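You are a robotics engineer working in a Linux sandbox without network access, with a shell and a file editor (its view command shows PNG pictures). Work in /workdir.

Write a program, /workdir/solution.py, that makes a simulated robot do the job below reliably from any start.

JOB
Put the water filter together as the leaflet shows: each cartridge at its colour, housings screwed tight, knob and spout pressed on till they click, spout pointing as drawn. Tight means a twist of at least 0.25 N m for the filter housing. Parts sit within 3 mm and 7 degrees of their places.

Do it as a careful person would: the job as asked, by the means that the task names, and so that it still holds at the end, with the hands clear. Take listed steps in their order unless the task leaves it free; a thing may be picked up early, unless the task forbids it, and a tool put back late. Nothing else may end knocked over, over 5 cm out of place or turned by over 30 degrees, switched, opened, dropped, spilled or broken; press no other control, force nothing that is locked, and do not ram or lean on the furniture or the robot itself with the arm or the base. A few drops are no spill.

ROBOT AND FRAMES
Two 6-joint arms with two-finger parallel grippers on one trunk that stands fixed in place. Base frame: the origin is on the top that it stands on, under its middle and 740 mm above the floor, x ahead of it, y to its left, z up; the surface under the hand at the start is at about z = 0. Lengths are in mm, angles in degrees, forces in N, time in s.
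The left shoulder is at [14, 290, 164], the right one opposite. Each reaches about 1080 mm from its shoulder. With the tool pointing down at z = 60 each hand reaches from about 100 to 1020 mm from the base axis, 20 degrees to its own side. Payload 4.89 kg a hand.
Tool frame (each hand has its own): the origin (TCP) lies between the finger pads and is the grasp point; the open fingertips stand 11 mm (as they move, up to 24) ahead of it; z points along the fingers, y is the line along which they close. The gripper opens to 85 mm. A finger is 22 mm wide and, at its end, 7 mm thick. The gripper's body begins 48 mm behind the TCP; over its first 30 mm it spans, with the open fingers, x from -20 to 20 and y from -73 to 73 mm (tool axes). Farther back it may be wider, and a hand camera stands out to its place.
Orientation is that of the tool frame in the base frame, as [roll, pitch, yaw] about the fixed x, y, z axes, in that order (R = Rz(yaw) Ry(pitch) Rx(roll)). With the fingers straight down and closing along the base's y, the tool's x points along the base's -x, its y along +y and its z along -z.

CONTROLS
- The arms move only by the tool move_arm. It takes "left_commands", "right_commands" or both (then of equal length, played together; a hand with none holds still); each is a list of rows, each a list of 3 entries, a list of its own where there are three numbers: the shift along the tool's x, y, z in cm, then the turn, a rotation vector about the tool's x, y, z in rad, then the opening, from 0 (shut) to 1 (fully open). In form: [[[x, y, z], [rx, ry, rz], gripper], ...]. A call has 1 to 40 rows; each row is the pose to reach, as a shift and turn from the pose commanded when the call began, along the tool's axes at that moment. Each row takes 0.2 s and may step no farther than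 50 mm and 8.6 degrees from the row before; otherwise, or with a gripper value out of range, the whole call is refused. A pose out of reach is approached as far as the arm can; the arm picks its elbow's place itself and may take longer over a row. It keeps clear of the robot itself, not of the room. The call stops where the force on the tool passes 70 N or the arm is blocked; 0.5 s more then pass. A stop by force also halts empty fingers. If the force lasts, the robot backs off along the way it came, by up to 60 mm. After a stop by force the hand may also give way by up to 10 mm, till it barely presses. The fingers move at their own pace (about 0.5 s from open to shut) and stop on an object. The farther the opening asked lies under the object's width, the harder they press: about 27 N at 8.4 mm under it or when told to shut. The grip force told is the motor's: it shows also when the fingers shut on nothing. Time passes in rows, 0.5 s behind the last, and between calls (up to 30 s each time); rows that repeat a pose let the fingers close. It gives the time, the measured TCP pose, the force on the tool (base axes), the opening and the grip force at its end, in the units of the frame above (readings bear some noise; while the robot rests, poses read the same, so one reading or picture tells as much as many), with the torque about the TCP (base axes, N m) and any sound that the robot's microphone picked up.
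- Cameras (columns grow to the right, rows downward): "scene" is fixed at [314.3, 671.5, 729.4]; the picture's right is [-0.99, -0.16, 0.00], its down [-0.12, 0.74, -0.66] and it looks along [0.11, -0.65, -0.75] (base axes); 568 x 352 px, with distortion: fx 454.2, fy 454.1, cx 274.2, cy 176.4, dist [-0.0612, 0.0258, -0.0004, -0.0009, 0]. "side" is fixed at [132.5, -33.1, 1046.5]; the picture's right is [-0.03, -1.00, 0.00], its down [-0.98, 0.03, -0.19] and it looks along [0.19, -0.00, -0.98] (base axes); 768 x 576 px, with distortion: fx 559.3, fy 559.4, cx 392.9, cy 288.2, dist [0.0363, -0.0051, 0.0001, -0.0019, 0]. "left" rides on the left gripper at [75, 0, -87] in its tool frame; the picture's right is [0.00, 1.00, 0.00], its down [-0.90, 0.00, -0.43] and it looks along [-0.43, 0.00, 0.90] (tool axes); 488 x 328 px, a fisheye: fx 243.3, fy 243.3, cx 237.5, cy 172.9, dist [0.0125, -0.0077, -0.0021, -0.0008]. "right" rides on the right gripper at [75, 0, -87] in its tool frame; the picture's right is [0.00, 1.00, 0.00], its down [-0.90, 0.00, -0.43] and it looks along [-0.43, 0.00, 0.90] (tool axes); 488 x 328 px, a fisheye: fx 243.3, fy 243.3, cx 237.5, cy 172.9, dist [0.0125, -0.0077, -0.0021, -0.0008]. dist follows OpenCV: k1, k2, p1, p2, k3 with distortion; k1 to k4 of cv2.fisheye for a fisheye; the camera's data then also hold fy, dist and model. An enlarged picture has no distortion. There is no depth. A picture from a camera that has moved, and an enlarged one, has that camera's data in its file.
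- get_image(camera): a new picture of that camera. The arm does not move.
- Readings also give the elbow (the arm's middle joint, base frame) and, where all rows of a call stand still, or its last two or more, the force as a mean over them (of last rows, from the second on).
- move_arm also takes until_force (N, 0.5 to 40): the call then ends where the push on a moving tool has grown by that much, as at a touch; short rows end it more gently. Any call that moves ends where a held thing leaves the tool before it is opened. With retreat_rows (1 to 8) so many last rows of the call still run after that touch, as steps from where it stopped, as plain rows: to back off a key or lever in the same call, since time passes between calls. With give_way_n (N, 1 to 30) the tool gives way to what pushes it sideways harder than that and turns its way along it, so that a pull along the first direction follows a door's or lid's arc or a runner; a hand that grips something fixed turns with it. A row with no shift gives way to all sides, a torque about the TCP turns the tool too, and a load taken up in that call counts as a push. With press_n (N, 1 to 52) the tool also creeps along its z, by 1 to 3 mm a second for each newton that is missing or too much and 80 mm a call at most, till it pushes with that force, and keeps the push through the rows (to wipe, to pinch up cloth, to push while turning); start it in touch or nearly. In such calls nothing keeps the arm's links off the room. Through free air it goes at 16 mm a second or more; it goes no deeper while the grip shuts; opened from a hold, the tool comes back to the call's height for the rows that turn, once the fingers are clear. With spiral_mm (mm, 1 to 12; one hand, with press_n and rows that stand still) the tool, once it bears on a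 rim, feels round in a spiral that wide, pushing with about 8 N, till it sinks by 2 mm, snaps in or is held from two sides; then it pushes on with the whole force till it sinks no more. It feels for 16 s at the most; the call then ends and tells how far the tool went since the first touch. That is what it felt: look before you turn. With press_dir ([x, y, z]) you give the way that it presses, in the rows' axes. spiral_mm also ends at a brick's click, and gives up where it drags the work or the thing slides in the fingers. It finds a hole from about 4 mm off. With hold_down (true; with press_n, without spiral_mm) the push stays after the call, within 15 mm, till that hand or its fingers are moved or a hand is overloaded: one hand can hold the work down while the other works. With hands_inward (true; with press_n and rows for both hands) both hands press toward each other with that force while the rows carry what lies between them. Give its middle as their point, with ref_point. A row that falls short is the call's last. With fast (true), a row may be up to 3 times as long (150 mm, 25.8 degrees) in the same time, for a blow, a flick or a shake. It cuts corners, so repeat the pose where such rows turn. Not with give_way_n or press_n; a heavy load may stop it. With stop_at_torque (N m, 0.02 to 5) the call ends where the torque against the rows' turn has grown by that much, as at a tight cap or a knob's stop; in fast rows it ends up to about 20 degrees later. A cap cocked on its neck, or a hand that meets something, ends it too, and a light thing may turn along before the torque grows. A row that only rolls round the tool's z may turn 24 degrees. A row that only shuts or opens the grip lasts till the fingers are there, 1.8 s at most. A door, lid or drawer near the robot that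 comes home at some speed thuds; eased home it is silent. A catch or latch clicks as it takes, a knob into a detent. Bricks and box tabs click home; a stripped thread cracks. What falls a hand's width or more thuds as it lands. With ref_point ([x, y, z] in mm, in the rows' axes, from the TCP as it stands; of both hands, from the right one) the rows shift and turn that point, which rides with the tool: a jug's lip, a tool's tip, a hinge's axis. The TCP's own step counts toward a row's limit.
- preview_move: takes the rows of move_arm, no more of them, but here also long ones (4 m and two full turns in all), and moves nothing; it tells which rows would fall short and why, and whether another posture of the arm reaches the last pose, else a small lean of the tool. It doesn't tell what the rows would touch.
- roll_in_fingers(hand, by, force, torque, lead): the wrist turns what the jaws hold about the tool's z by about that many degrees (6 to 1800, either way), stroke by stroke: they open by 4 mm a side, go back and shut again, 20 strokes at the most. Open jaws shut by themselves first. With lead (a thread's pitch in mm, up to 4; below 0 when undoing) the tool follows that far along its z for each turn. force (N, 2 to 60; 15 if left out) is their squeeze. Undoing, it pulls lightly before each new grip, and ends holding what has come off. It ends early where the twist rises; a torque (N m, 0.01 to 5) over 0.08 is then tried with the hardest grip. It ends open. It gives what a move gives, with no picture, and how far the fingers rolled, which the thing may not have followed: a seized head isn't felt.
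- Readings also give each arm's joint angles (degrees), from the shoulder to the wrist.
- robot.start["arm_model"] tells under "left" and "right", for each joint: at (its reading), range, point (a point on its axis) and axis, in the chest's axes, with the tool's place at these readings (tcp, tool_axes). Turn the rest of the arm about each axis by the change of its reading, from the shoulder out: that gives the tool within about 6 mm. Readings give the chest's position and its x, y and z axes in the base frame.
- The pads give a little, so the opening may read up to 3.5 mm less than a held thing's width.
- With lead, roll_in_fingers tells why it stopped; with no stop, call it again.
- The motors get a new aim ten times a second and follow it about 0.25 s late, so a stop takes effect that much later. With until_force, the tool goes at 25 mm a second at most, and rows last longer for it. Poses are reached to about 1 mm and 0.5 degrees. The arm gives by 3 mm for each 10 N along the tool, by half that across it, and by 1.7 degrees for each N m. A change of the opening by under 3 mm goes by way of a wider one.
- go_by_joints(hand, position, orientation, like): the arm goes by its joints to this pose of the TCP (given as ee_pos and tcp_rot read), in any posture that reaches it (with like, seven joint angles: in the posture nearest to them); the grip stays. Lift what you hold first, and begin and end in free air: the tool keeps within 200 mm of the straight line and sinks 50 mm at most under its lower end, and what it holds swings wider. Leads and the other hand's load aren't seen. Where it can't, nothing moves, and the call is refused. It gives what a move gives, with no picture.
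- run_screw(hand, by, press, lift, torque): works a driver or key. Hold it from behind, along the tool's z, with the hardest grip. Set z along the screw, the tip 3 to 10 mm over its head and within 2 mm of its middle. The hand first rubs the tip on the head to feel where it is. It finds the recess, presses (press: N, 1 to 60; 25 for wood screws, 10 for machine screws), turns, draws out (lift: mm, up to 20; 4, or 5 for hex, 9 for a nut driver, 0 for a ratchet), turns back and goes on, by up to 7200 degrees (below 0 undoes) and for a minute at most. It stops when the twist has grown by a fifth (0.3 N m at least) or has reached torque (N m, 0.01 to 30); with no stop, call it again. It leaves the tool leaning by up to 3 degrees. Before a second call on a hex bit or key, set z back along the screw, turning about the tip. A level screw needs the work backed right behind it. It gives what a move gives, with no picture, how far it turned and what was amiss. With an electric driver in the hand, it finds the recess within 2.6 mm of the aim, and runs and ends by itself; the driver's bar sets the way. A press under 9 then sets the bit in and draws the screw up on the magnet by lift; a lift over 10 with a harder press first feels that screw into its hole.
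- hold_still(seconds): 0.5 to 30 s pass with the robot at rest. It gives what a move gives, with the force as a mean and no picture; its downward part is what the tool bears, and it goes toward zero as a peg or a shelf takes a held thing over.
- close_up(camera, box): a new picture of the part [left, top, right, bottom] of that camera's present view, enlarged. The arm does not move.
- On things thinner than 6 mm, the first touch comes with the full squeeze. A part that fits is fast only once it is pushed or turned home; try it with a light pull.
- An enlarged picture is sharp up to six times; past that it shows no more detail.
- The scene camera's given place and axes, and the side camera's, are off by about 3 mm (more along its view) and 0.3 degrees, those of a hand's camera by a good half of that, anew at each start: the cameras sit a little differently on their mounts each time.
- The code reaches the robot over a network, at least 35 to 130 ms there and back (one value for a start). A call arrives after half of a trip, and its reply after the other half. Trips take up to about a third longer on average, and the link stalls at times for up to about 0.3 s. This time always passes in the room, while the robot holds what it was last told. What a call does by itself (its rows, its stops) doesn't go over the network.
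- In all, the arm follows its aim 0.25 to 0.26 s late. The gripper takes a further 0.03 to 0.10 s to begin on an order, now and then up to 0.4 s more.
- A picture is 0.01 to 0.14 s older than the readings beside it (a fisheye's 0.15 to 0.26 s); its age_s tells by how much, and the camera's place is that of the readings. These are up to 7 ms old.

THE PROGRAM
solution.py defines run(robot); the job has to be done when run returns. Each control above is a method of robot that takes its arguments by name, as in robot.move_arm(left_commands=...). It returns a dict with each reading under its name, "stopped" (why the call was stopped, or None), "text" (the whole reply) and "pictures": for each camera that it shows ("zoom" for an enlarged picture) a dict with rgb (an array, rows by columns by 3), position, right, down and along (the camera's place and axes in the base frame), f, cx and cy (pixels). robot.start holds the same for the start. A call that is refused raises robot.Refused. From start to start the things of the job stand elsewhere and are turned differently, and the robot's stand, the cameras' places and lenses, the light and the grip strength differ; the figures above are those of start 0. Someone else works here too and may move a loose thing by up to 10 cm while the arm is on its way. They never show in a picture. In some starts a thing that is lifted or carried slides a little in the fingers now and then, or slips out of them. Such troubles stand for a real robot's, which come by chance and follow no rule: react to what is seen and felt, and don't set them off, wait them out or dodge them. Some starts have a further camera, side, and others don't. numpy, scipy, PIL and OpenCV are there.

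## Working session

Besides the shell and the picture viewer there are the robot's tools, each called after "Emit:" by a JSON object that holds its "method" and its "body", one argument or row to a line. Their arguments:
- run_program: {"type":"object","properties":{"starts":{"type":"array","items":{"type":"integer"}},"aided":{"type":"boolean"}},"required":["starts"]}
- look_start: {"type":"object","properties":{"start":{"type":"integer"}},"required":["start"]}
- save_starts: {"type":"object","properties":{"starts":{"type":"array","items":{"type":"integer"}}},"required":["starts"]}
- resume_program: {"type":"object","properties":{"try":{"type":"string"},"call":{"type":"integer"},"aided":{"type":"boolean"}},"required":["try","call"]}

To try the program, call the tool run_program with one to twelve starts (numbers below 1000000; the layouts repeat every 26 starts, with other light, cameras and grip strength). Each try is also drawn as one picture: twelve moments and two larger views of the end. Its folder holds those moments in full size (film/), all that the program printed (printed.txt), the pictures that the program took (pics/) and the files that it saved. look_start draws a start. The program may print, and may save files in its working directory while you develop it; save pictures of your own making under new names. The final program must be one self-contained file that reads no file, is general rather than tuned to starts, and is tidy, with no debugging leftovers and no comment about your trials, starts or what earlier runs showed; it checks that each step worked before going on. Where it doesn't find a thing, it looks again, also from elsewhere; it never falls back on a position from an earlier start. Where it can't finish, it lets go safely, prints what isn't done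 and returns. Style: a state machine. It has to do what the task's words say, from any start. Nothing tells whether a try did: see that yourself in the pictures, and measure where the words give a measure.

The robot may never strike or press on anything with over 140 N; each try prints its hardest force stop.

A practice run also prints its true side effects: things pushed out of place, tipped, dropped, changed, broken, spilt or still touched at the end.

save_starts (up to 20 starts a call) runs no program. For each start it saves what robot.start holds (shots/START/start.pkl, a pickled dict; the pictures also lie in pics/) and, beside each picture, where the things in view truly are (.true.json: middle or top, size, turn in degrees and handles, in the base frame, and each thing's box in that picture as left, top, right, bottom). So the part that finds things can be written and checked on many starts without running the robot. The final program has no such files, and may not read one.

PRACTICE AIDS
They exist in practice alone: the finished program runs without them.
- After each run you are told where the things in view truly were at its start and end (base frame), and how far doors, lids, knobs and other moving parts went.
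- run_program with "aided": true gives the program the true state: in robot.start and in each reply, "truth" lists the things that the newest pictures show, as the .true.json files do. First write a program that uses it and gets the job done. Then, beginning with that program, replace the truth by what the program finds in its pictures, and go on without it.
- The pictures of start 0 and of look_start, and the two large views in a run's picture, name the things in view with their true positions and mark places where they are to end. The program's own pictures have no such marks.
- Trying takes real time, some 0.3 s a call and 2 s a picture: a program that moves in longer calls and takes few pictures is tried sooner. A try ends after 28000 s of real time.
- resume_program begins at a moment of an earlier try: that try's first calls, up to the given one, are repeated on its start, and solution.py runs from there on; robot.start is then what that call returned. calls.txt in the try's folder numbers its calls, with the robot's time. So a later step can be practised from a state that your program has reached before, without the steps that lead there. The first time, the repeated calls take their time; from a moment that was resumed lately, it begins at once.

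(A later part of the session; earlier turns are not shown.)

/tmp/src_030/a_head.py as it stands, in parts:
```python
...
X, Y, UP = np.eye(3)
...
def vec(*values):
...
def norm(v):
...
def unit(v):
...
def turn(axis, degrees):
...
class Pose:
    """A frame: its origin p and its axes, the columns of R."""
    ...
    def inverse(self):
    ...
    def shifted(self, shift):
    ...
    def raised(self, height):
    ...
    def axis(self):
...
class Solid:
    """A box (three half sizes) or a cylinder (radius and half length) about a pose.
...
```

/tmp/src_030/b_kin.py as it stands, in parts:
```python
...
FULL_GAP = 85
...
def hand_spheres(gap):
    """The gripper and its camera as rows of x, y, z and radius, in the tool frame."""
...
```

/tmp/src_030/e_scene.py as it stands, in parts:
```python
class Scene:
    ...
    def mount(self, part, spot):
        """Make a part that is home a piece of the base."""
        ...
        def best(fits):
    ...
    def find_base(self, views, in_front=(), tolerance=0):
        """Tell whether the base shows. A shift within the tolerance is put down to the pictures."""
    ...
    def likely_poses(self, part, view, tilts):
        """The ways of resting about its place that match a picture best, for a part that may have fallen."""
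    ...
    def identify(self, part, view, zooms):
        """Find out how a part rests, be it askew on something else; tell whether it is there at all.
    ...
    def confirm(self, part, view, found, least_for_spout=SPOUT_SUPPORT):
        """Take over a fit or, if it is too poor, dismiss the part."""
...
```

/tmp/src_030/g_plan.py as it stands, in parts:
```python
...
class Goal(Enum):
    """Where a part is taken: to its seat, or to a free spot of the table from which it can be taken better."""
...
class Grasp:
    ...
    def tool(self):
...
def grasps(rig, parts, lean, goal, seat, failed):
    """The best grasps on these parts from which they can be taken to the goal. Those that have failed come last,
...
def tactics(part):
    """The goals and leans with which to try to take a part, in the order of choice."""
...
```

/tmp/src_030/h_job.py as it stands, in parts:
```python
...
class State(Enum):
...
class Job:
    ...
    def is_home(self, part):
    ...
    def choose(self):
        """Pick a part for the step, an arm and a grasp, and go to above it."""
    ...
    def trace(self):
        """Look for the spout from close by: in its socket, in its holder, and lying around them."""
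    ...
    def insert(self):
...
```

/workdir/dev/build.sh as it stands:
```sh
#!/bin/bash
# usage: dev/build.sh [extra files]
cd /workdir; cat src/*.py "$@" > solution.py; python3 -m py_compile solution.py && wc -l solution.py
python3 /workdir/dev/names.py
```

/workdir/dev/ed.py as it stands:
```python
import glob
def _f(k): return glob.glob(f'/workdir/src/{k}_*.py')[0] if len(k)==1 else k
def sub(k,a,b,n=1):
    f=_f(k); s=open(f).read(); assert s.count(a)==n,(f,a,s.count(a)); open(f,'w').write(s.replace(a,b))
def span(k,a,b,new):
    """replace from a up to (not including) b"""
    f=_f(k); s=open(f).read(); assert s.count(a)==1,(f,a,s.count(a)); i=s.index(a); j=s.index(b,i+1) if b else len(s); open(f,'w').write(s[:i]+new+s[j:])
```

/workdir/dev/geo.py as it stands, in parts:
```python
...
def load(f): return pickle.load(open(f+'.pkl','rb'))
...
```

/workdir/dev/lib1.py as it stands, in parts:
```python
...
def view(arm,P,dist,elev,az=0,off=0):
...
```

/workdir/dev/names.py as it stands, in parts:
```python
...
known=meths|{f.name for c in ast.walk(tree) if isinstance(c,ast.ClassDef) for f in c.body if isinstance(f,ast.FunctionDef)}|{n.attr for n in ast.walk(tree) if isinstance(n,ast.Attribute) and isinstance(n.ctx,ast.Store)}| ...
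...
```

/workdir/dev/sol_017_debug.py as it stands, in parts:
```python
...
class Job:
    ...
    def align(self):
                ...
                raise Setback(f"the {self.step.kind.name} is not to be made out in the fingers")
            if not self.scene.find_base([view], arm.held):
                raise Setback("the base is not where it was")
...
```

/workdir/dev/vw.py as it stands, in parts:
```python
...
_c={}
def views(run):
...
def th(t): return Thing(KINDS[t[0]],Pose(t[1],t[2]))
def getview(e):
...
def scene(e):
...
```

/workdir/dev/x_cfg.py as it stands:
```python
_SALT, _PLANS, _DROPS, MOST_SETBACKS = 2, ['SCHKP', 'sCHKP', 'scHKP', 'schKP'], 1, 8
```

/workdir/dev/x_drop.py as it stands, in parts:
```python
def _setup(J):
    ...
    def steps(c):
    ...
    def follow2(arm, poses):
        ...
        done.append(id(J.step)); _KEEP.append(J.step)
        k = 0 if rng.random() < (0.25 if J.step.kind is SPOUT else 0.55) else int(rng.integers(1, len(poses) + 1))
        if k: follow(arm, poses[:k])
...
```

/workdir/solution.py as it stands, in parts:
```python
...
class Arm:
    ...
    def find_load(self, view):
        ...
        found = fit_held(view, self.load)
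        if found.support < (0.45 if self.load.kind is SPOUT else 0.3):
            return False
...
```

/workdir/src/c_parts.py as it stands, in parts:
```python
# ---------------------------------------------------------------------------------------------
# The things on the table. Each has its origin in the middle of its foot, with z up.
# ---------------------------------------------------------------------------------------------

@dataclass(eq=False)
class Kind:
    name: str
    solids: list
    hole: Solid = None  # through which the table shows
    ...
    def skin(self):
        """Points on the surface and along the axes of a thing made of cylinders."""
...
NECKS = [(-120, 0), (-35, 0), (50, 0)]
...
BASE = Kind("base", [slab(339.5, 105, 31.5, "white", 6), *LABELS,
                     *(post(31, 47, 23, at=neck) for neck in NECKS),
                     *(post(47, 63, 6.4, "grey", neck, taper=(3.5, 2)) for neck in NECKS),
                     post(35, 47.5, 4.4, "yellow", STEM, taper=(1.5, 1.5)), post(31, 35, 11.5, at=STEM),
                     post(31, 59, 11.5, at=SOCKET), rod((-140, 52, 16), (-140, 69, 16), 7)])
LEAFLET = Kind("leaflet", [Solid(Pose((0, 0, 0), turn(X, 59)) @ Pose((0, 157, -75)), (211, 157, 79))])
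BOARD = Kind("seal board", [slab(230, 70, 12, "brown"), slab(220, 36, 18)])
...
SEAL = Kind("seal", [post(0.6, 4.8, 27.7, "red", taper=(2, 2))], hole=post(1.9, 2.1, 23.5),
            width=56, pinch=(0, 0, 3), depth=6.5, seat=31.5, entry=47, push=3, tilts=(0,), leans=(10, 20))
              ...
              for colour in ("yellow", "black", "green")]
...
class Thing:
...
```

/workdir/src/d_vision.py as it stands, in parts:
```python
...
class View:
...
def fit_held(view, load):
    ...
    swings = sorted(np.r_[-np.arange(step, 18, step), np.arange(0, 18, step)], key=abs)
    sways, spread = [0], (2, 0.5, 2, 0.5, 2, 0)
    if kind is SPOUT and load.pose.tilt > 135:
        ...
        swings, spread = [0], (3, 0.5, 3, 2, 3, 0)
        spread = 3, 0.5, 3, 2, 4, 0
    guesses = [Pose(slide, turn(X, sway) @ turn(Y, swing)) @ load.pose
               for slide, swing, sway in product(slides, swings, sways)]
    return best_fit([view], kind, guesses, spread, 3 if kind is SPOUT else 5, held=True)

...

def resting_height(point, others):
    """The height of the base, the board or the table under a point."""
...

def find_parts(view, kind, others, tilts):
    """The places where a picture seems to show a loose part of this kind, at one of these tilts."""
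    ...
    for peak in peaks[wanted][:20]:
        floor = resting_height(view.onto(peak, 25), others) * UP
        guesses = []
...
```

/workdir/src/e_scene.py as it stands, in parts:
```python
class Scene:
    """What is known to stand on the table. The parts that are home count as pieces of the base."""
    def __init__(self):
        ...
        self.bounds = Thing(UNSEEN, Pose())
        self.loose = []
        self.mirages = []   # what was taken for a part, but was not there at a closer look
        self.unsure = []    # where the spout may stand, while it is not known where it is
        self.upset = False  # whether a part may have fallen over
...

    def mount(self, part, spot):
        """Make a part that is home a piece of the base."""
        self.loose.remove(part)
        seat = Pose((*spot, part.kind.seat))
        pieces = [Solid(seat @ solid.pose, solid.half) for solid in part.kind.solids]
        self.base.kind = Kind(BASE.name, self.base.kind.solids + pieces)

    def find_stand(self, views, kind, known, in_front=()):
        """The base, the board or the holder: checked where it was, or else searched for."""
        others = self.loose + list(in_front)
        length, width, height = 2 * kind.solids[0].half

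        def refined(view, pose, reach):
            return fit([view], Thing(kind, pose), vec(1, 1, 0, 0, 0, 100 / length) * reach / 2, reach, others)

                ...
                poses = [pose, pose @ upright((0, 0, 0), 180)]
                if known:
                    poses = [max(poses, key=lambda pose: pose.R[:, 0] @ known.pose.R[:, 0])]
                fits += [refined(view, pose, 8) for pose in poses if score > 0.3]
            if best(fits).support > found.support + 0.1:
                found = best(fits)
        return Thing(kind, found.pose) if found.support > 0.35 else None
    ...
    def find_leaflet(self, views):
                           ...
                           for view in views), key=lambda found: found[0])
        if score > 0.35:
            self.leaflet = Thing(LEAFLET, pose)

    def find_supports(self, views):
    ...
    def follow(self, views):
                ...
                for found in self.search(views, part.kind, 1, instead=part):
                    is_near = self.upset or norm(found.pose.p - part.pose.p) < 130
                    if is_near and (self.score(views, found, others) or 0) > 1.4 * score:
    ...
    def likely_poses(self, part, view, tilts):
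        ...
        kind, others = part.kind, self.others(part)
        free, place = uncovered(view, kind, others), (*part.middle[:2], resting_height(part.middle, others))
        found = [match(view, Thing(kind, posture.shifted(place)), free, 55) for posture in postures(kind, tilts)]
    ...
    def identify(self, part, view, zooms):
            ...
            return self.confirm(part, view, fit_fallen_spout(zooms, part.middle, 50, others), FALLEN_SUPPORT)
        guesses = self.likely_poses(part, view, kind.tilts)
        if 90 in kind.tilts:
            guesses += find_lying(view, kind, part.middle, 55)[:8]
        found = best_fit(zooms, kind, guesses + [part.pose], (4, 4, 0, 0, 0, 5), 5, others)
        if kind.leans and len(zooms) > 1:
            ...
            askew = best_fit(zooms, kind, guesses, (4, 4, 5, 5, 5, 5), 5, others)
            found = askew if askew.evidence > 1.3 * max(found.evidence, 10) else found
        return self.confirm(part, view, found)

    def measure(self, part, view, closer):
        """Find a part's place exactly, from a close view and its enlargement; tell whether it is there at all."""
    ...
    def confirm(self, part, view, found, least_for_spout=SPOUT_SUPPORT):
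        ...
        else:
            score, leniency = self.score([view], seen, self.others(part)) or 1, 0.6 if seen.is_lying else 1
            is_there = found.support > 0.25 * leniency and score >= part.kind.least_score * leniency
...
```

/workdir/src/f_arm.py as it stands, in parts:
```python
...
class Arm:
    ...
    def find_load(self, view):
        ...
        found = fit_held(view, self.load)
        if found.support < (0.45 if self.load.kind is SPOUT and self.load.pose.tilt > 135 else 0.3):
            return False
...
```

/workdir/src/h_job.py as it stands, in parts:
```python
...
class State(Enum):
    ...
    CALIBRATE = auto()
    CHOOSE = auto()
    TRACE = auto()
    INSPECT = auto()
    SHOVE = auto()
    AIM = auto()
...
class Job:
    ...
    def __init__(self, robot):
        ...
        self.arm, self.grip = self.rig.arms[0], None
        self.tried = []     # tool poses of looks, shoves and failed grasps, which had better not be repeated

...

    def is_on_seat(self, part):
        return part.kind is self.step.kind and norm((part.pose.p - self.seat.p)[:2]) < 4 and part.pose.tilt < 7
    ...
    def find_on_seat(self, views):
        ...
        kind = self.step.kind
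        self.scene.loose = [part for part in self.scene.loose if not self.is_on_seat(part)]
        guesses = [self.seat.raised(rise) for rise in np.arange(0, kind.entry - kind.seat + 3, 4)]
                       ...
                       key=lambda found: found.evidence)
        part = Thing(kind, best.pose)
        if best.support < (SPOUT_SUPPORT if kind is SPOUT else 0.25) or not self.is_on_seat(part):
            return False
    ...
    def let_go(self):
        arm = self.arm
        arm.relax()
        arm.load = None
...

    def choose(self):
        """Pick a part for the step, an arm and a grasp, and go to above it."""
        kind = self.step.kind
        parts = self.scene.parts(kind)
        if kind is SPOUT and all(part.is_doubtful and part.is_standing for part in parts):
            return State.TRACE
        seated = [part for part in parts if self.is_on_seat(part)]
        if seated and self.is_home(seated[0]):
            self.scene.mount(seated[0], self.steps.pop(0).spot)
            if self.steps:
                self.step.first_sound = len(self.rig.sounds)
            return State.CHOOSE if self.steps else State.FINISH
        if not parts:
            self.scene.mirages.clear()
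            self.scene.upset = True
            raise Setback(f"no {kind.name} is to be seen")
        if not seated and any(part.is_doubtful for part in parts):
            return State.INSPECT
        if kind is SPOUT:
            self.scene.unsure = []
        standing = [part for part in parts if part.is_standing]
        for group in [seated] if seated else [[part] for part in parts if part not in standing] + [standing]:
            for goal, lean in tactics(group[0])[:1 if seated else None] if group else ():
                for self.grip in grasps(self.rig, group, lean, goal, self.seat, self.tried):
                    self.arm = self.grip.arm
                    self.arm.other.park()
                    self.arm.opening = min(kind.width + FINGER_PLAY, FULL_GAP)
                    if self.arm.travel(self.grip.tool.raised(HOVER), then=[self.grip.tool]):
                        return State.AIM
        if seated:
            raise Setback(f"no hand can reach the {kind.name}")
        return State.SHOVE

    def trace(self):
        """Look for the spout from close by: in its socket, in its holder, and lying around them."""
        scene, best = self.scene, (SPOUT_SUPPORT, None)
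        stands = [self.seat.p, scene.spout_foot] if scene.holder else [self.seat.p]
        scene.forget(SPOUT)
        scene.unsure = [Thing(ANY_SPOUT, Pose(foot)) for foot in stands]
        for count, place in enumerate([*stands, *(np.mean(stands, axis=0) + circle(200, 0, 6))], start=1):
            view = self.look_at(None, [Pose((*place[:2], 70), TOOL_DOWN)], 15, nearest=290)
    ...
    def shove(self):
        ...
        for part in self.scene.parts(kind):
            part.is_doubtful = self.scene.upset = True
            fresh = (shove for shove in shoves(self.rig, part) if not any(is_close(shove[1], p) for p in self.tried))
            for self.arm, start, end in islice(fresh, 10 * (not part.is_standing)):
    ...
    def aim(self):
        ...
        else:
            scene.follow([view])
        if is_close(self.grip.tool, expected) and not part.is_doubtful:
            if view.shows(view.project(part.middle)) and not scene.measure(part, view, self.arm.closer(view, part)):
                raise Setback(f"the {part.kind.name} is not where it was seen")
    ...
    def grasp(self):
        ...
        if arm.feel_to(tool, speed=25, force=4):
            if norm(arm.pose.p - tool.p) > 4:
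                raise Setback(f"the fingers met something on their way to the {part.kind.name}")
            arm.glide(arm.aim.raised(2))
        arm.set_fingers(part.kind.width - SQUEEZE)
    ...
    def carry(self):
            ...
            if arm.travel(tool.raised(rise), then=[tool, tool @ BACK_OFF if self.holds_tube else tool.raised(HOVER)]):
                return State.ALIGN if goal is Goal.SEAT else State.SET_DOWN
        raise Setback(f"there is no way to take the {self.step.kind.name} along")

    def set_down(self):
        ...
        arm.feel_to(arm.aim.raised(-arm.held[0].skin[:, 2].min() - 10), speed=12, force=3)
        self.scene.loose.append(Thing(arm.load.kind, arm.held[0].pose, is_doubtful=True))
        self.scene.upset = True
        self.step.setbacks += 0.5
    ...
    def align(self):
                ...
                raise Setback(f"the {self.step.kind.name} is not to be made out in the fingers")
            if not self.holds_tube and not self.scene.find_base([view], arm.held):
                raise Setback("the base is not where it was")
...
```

```bash
cd /workdir; cat > /tmp/e2.py <<'E'
import sys; sys.path.insert(0,'/workdir/dev')
from ed import *
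sub('d','''        spread = 3, 0.5, 3, 2, 4, 0
''','')
span('d','def resting_height(','def find_parts','''def resting_height(kind, point, others):
    """The height at which a part rests at a point: on a neck, the base, the board or the table."""
    for thing in others:
        local = thing.pose.inverse()(point) * (1, 1, 0)
        is_over = thing.kind.solids[0].distance(local) < 3
        if is_over and thing.kind is BOARD:
            return BOARD.height
        if is_over and thing.kind.name == BASE.name:
            return kind.seat if norm(local[:2] - NECKS).min() < 25 else SEAL.seat
    return 0


''')
sub('d','resting_height(view.onto(peak, 25), others)','resting_height(kind, view.onto(peak, 25), others)')
sub('e','resting_height(part.middle, others)','resting_height(kind, part.middle, others)')
span('e','    def mount(self','    def find_stand','''    def mount(self, part, spot):
        """Make a part that is home a piece of the base."""
        self.loose.remove(part)
        seat = Pose((*spot, part.kind.seat))
        self.mounted[part.kind, spot] = [Solid(seat @ solid.pose, solid.half) for solid in part.kind.solids]
        self.base.kind = Kind(BASE.name, sum(self.mounted.values(), BASE.solids))

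    def unmount(self, kind, spot):
        """Make a part that may have been knocked a loose one again."""
        del self.mounted[kind, spot]
        self.base.kind = Kind(BASE.name, sum(self.mounted.values(), BASE.solids))
        self.loose.append(Thing(kind, self.base.pose @ Pose((*spot, kind.seat)), is_doubtful=True))

''')
sub('e','''        self.loose = []
''','''        self.loose = []
        self.mounted = {}   # the solids of the parts that are home, by kind and spot
''')
sub('e','''                if known:
                    poses = [max(poses, key=lambda pose: pose.R[:, 0] @ known.pose.R[:, 0])]
                fits += [refined(view, pose, 8) for pose in poses if score > 0.3]
''','''                if known:
                    poses = [max(poses, key=lambda pose: pose.R[:, 0] @ known.pose.R[:, 0])]
                is_credible = not known or len(views) > 1 or norm(pose.p - known.pose.p) < FARTHEST_MOVE
                fits += [refined(view, pose, 8) for pose in poses if score > 0.3 and is_credible]
''')
sub('e','norm(found.pose.p - part.pose.p) < 130','norm(found.pose.p - part.pose.p) < FARTHEST_MOVE')
sub('e','class Scene:','''# ---------------------------------------------------------------------------------------------
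# Knowing what stands where
# ---------------------------------------------------------------------------------------------

FARTHEST_MOVE = 130     # a thing that seems to have been moved farther is a mistake, unless it has fallen


class Scene:''')
sub('e','''        if score > 0.35:
            self.leaflet = Thing(LEAFLET, pose)
''','''        is_as_known = self.leaflet and abs(self.leaflet.pose.inverse()(pose.p)[1]) < 12
        if score > 0.35 and not is_as_known:
            self.leaflet = Thing(LEAFLET, pose)
''')
sub('e','''        guesses = self.likely_poses(part, view, kind.tilts)
''','''        guesses = [part.pose] + self.likely_poses(part, view, kind.tilts)
''')
sub('e','best_fit(zooms, kind, guesses + [part.pose], (4, 4, 0, 0, 0, 5), 5, others)','best_fit(zooms, kind, guesses, (4, 4, 0, 0, 0, 5), 5, others)')
sub('e','''            found = askew if askew.evidence > 1.3 * max(found.evidence, 10) else found
''','''            is_afloat = abs(askew.pose.axis[2]) > 0.995 and abs(askew.pose.axis[2] - found.pose.axis[2]) > 1
            found = askew if askew.evidence > 1.3 * max(found.evidence, 10) and not is_afloat else found
''')
sub('e','0.6 if seen.is_lying else 1','1 if seen.is_standing else 0.6')

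# job
sub('h','''        self.tried = []     # tool poses''','''        self.bare = []      # the steps of the cartridges that are home, but have no housing over them yet
        self.is_shaken = False  # whether something may have fallen on these
        self.tried = []     # tool poses''')
sub('h','''    def is_on_seat(self, part):''','''    def is_at_seat(self, part):
        """Whether a part takes up the step's seat, be it askew."""
        return part.kind is self.step.kind and norm((part.middle - self.seat.p)[:2]) < 25

    def is_on_seat(self, part):''')
sub('h','if not self.is_on_seat(part)]','if not self.is_at_seat(part)]')
sub('h','part = Thing(kind, best.pose)\n','part = Thing(kind, best.pose, is_doubtful=self.scene.upset and len(views) > 1)\n')
sub('h','''    CHOOSE = auto()
''','''    CHOOSE = auto()
    ACCEPT = auto()
    REOPEN = auto()
''')
span('h','    def choose(self):','    def trace(self):','''    def choose(self):
        """Pick a part for the step, an arm and a grasp, and go to above it."""
        kind = self.step.kind
        parts = self.scene.parts(kind)
        if kind is SPOUT and all(part.is_doubtful and part.is_standing for part in parts):
            return State.TRACE
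        if not parts:
            self.scene.mirages.clear()
            self.scene.upset = True
            raise Setback(f"no {kind.name} is to be seen")
        parts = list(filter(self.is_at_seat, parts)) or parts
        if any(part.is_doubtful for part in parts):
            return State.INSPECT
        if self.is_home(parts[0]):
            return State.ACCEPT
        standing = [part for part in parts if part.is_standing]
        if self.is_shaken and standing == parts and not self.is_at_seat(parts[0]):
            return State.REOPEN
        if kind is SPOUT:
            self.scene.unsure = []
        is_seated = self.is_on_seat(parts[0])
        for group in [[part] for part in parts if part not in standing and part.bumps < 2] + [standing]:
            for goal, lean in tactics(group[0])[:1 if is_seated else None] if group else ():
                for self.grip in grasps(self.rig, group, lean, goal, self.seat, self.tried):
                    self.arm = self.grip.arm
                    self.arm.other.park()
                    self.arm.opening = min(kind.width + FINGER_PLAY, FULL_GAP)
                    if self.arm.travel(self.grip.tool.raised(HOVER), then=[self.grip.tool]):
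                        return State.AIM
        if is_seated:
            raise Setback(f"no hand can reach the {kind.name}")
        return State.SHOVE

    def accept(self):
        """The part is home: go on to the next step."""
        part = next(filter(self.is_home, self.scene.loose))
        done = self.steps.pop(0)
        self.scene.mount(part, done.spot)
        self.bare = [step for step in self.bare if step.spot != done.spot] + [done] * (done.kind in CARTRIDGES)
        if not self.steps:
            return State.FINISH
        self.step.first_sound = len(self.rig.sounds)
        return State.CHOOSE

    def reopen(self):
        """After a fall, go through the steps of the bare cartridges again: they are easily knocked askew."""
        for step in self.bare:
            self.scene.unmount(step.kind, step.spot)
        self.steps, self.bare, self.is_shaken = self.bare + self.steps, [], False
        return State.CHOOSE

''')
sub('h','''            part.is_doubtful = self.scene.upset = True
''','''            part.bumps, part.is_doubtful, self.scene.upset = 0, True, True
''')
sub('h','''        else:
            scene.follow([view])
''','''        elif part.is_standing and not self.is_at_seat(part):
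            scene.follow([view])
''')
sub('h','''            if norm(arm.pose.p - tool.p) > 4:
''','''            if norm(arm.pose.p - tool.p) > 4:
                part.bumps += 1
''')
sub('h','''        self.scene.loose.append(Thing(arm.load.kind, arm.held[0].pose, is_doubtful=True))
''','''        held = arm.held[0]
        self.scene.loose.append(Thing(held.kind, held.pose.raised(-held.skin[:, 2].min()), is_doubtful=True))
''')
sub('h','''        arm = self.arm
        if not arm.load and arm.opening < self.step.kind.width + 5:''','''        arm, self.is_shaken = self.arm, self.is_shaken or self.scene.upset
        if not arm.load and arm.opening < self.step.kind.width + 5:''')
E
python3 /tmp/e2.py && dev/build.sh
```

```text
2210 solution.py
unused globals []
unused methods []
unknown attrs set()
```

```bash
cd /workdir; cat > /tmp/e3.py <<'E'
import sys; sys.path.insert(0,'/workdir/dev')
from ed import *
span('e','            is_afloat =','        return self.confirm(part, view, found)\n\n    def measure','''            is_flipped = askew.pose.axis[2] * found.pose.axis[2] < -0.99     # and so it would have to float
            found = askew if askew.evidence > 1.3 * max(found.evidence, 10) and not is_flipped else found
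''')
sub('dev/x_drop.py',"int(rng.integers(1, len(poses) + 1))","int(rng.integers(max(1, len(poses) - _LAST), len(poses) + 1))")
sub('dev/x_drop.py',"(0.25 if J.step.kind is SPOUT else 0.55)","_AT_START")
E
python3 /tmp/e3.py; echo "_SALT, _PLANS, _DROPS, MOST_SETBACKS, _LAST, _AT_START = 3, ['SCH','sCH','scH'], 1, 8, 3, 0.0" > dev/x_cfg.py; dev/build.sh dev/debug.py dev/x_drop.py dev/x_cfg.py; cat > /tmp/t9.py <<'E'
import sys; sys.path.insert(0,'/workdir/dev')
from vw import *
np.set_printoptions(precision=1,suppress=True)
V=views('030_start80')
for i in (53,65):
    e=V[i]; S=scene(e); me=[p for p in S.parts(HOUSING) if norm(p.middle[:2]-(225,-148))<40][0]; me.pose=me.pose.raised(-me.skin[:,2].min())
    print(S.identify(me,getview(V[i-1]),[getview(V[i-2]),getview(e)]),me.pose.p,me.pose.tilt)
V=views('030_start83')
for i in (211,227,243):
    e=V[i]; v=getview(e); load=th(e['load']); hand=hand_spheres(10); v.blind=v.robot_mask(np.c_[v.tool(hand[:,:3]),hand[:,3]])
    f=fit_held(v,load); P=v.tool@f.pose; print(round(f.support,2),P.tilt,P.p-(v.tool@load.pose).p)
E
python3 /tmp/t9.py
```

```text
2325 solution.py
unused globals []
unused methods []
unknown attrs set()
True [ 224.6 -148.1  115. ] 177.15101513978374
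True [ 223.2 -148.8  115.2] 176.52890503042215
0.49 1.7149073011931455 [ 9.8  2.3 -4.8]
0.44 5.566108960220538 [ 21.4   4.7 -11. ]
0.39 0.32658986480599395 [ 4.8  1.5 -4.5]
```

```bash
cd /workdir; cat > /tmp/t10.py <<'E'
import sys; sys.path.insert(0,'/workdir/dev')
from vw import *
import vw
np.set_printoptions(precision=1,suppress=True)
D=[]
for d in sorted(glob.glob('/workdir/runs/0[23]*/views.pkl')):
    run=d.split('/')[-2]
    if int(run[:3])<25: continue
    V=views(run)
    for i,e in enumerate(V):
        if e['state']=='align' and e['load'] and e['load'][0]=='spout' and th(e['load']).pose.tilt<134 and not e['view']['is_fisheye'] and V[i-2]['state']=='aim':
            tr=[t for t in e['truth'] if t['name'].endswith('spout')]
            if tr: D.append((run,i,e,tr[0]))
    vw._c.clear()
pickle.dump(D,open('/tmp/tube.pkl','wb')); print(len(D))
E
python3 /tmp/t10.py; cat > /tmp/t11.py <<'E'
import sys; sys.path.insert(0,'/workdir/dev')
from vw import *
np.set_printoptions(precision=1,suppress=True,sign=' ')
D=pickle.load(open('/tmp/tube.pkl','rb'))
for run,i,e,t in D:
    v=getview(e); load=th(e['load']); hand=hand_spheres(10); v.blind=v.robot_mask(np.c_[v.tool(hand[:,:3]),hand[:,3]])
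    true=np.array(t['centre'])-turn(UP,t['yaw'])@vec(27.5,0,0); out=''
    fwd=unit(v.tool.axis*(1,1,0))
    def err(P):
        d=P((0,0,81))-true; return '%5.1f %5.1f sw%5.1f'%(d@fwd,d[2],np.degrees(P.axis@fwd))
    out=err(v.tool@load.pose)
    f=fit_held(v,load); out+=' | %.2f '%f.support+err(v.tool@f.pose)
    g=[load.pose.shifted(a*load.pose.axis) for a in (0,-5,5,-10,-15,-20)]
    f=best_fit([v],SPOUT,g,(1.5,.5,1.5,2,1,0),3,held=True); out+=' | %.2f '%f.support+err(v.tool@f.pose)
    print(run[2:].replace('start',''),i,'T%d'%t['tilt'],out)
E
python3 /tmp/t11.py
```

```text
40
6_1 46 T1  -1.4   0.3 sw  0.1 | 0.69  -3.0  -1.6 sw -4.3 | 0.39  -0.8   0.4 sw -0.5
6_15 40 T13   2.3   1.8 sw  0.1 | 0.53  -1.1  -2.5 sw  2.4 | 0.42   2.1  -3.4 sw  0.1
6_2 85 T5   0.1   0.5 sw  0.2 | 0.67   5.3  -1.0 sw -4.1 | 0.35   2.6   1.3 sw -0.5
6_21 47 T12  11.3  -2.1 sw -0.2 | 0.41   8.4   3.0 sw  2.7 | 0.38  11.6  -1.8 sw  0.0
6_23 92 T2   0.7   1.3 sw  0.4 | 0.72   9.9  -3.3 sw  1.9 | 0.41   1.3   1.0 sw  0.8
6_6 87 T1   0.3   2.4 sw  0.2 | 0.74  10.2  -3.6 sw  3.5 | 0.69   3.3  -2.5 sw -0.4
6_7 46 T2   5.2   1.1 sw -0.0 | 0.64  17.9  -4.0 sw  1.9 | 0.59   5.5  -3.6 sw  1.6
7_53 94 T2  -2.2  -1.8 sw -0.0 | 0.62   3.5  -3.8 sw  0.1 | 0.59   0.4  -2.7 sw -1.2
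7_54 62 T5   4.8   0.5 sw  0.1 | 0.37   8.7   0.3 sw  2.1 | 0.50   6.2  -3.5 sw -0.9
7_56 90 T4  -0.5  -1.7 sw  0.3 | 0.71   2.3  -2.1 sw  2.1 | 0.71   0.8  -1.8 sw  1.1
7_58 75 T2   5.2   6.8 sw -0.0 | 0.71   3.7  -1.6 sw -2.1 | 0.66   4.8  -1.6 sw -1.0
7_59 68 T9   5.6   2.9 sw  0.1 | 0.66   8.5  -1.4 sw -3.6 | 0.67   9.5  -1.5 sw -2.4
7_60 63 T7   7.5  -3.0 sw  0.1 | 0.51   4.1  -2.9 sw  1.1 | 0.50   5.1  -2.9 sw  0.9
7_62 87 T8   8.8   5.1 sw  0.2 | 0.46  17.3  -3.7 sw -3.2 | 0.47  10.5  -3.6 sw -0.8
7_63 63 T6   3.8  -4.1 sw  0.2 | 0.48   1.9  -2.9 sw  2.9 | 0.48   1.6  -2.9 sw  1.9
7_67 68 T5   1.8   0.5 sw  0.2 | 0.64  12.6  -3.7 sw  0.8 | 0.27   3.2   0.7 sw -0.7
7_70 95 T2   2.3   3.1 sw -0.2 | 0.77   3.5  -1.1 sw -2.8 | 0.72   4.1  -1.1 sw -2.2
7_73 102 T1   1.8  -3.0 sw -0.1 | 0.62   3.6  -3.2 sw -2.7 | 0.63   3.9  -3.2 sw -1.7
7_75 92 T2   3.4   2.0 sw -0.0 | 0.78   3.7  -0.8 sw -2.4 | 0.70   4.3  -0.9 sw -1.3
8_53 74 T1  -0.7  -1.7 sw  0.1 | 0.63   0.1  -2.8 sw -2.1 | 0.67   0.7  -2.9 sw -1.4
8_53 89 T1   0.2  -0.5 sw  0.1 | 0.63   4.4  -3.1 sw -1.6 | 0.31   2.6  -0.9 sw -0.1
8_56 59 T2  -1.5   2.1 sw  0.2 | 0.69   6.8  -2.7 sw  2.2 | 0.63   2.3  -2.1 sw -0.7
8_58 82 T2  -0.3  -0.0 sw  0.2 | 0.69  -2.3  -1.9 sw -6.0 | 0.38   1.0   0.1 sw -0.5
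8_62 86 T1   0.6  -0.2 sw  0.1 | 0.65   0.6  -2.5 sw -3.0 | 0.40   0.6   0.3 sw  0.3
8_63 64 T1   0.0  -2.4 sw  0.3 | 0.69   5.5  -2.4 sw -1.0 | 0.48   0.6  -2.4 sw -0.1
8_67 63 T1   0.3  -0.6 sw -0.0 | 0.39   1.5  -0.6 sw  0.1 | 0.41   0.9  -0.5 sw -0.2
8_70 72 T1  -0.1   0.5 sw  0.2 | 0.67   4.2  -3.2 sw -1.2 | 0.65   4.1  -3.2 sw -1.2
8_77 80 T2   0.9  -0.3 sw -0.0 | 0.68   0.9  -1.5 sw -4.3 | 0.43   2.2   0.0 sw -0.6
8_78 103 T1   0.5  -0.9 sw  0.1 | 0.61  -1.9  -1.5 sw -3.4 | 0.63   2.2  -2.3 sw -1.1
8_79 81 T2  -0.6  -1.8 sw -0.2 | 0.56   1.0  -2.8 sw  0.6 | 0.55  -0.1  -2.6 sw  0.0
0_81 100 T1   0.6   1.8 sw  0.0 | 0.74   4.9  -2.0 sw  0.6 | 0.65   2.6  -2.8 sw  1.0
0_82 210 T1  -0.6  -0.9 sw  0.4 | 0.59   2.7  -2.9 sw -0.7 | 0.53   1.3  -2.5 sw -0.7
0_83 211 T1  -0.3   1.1 sw  0.2 | 0.49   7.1  -3.8 sw -1.7 | 0.43   5.4  -3.1 sw -0.5
0_83 227 T1  -1.4   2.0 sw  0.1 | 0.44  12.6  -9.4 sw -5.5 | 0.42   1.1  -2.7 sw -1.5
0_83 243 T1  -0.7   1.1 sw -0.2 | 0.39   5.0  -3.4 sw  0.3 | 0.41   2.7  -3.1 sw -1.2
0_84 122 T4   5.7   1.2 sw -0.1 | 0.71   2.7  -2.5 sw  2.4 | 0.32   5.6 -19.4 sw -0.6
0_84 138 T2  -1.8   2.1 sw  0.4 | 0.69   5.4  -4.6 sw -2.7 | 0.63   3.5  -4.0 sw -2.3
0_85 193 T1  -1.2   2.4 sw  0.1 | 0.60   3.0  -2.2 sw -0.7 | 0.58   2.6  -2.1 sw -0.9
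0_86 227 T2   0.4  -1.1 sw -0.0 | 0.69   0.8  -2.6 sw -0.4 | 0.40   0.5  -1.6 sw  0.2
0_88 94 T2  -0.7  -1.7 sw  0.0 | 0.62   1.9  -3.4 sw -0.4 | 0.67   0.7  -2.9 sw -0.9
```

```bash
cd /workdir; cat > /tmp/e4.py <<'E'
import sys; sys.path.insert(0,'/workdir/dev')
from ed import *
span('d','    sways, spread = [0], (2, 0.5, 2, 0.5, 2, 0)','    guesses = [Pose(slide, turn(X, sway)','''    sways, sway_spread = ((0, -4, 4), 2) if kind is SPOUT else ((0,), 0.5)
''')
sub('d','return best_fit([view], kind, guesses, spread, 3 if kind is SPOUT else 5, held=True)','return best_fit([view], kind, guesses, (2, 0.5, 2, sway_spread, 2, 0), 3 if kind is SPOUT else 5, held=True)')
sub('f','(0.45 if self.load.kind is SPOUT and self.load.pose.tilt > 135 else 0.3)','(0.45 if self.load.kind is SPOUT else 0.3)')
sub('h','''                return State.ALIGN if goal is Goal.SEAT else State.SET_DOWN
''','''                return State.SET_DOWN if goal is not Goal.SEAT else State.INSERT if self.holds_tube else State.ALIGN
''')
sub('h','if not self.holds_tube and not self.scene.find_base([view], arm.held):','if not self.scene.find_base([view], arm.held):')
E
python3 /tmp/e4.py; dev/build.sh dev/debug.py dev/x_drop.py dev/x_cfg.py; rm -rf runs/01[2-9]* runs/02[0-4]*; df -h /workdir | tail -1
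```

```text
2319 solution.py
unused globals []
unused methods []
unknown attrs set()
/dev/vda        252G  8.6G   73G  11% /
```

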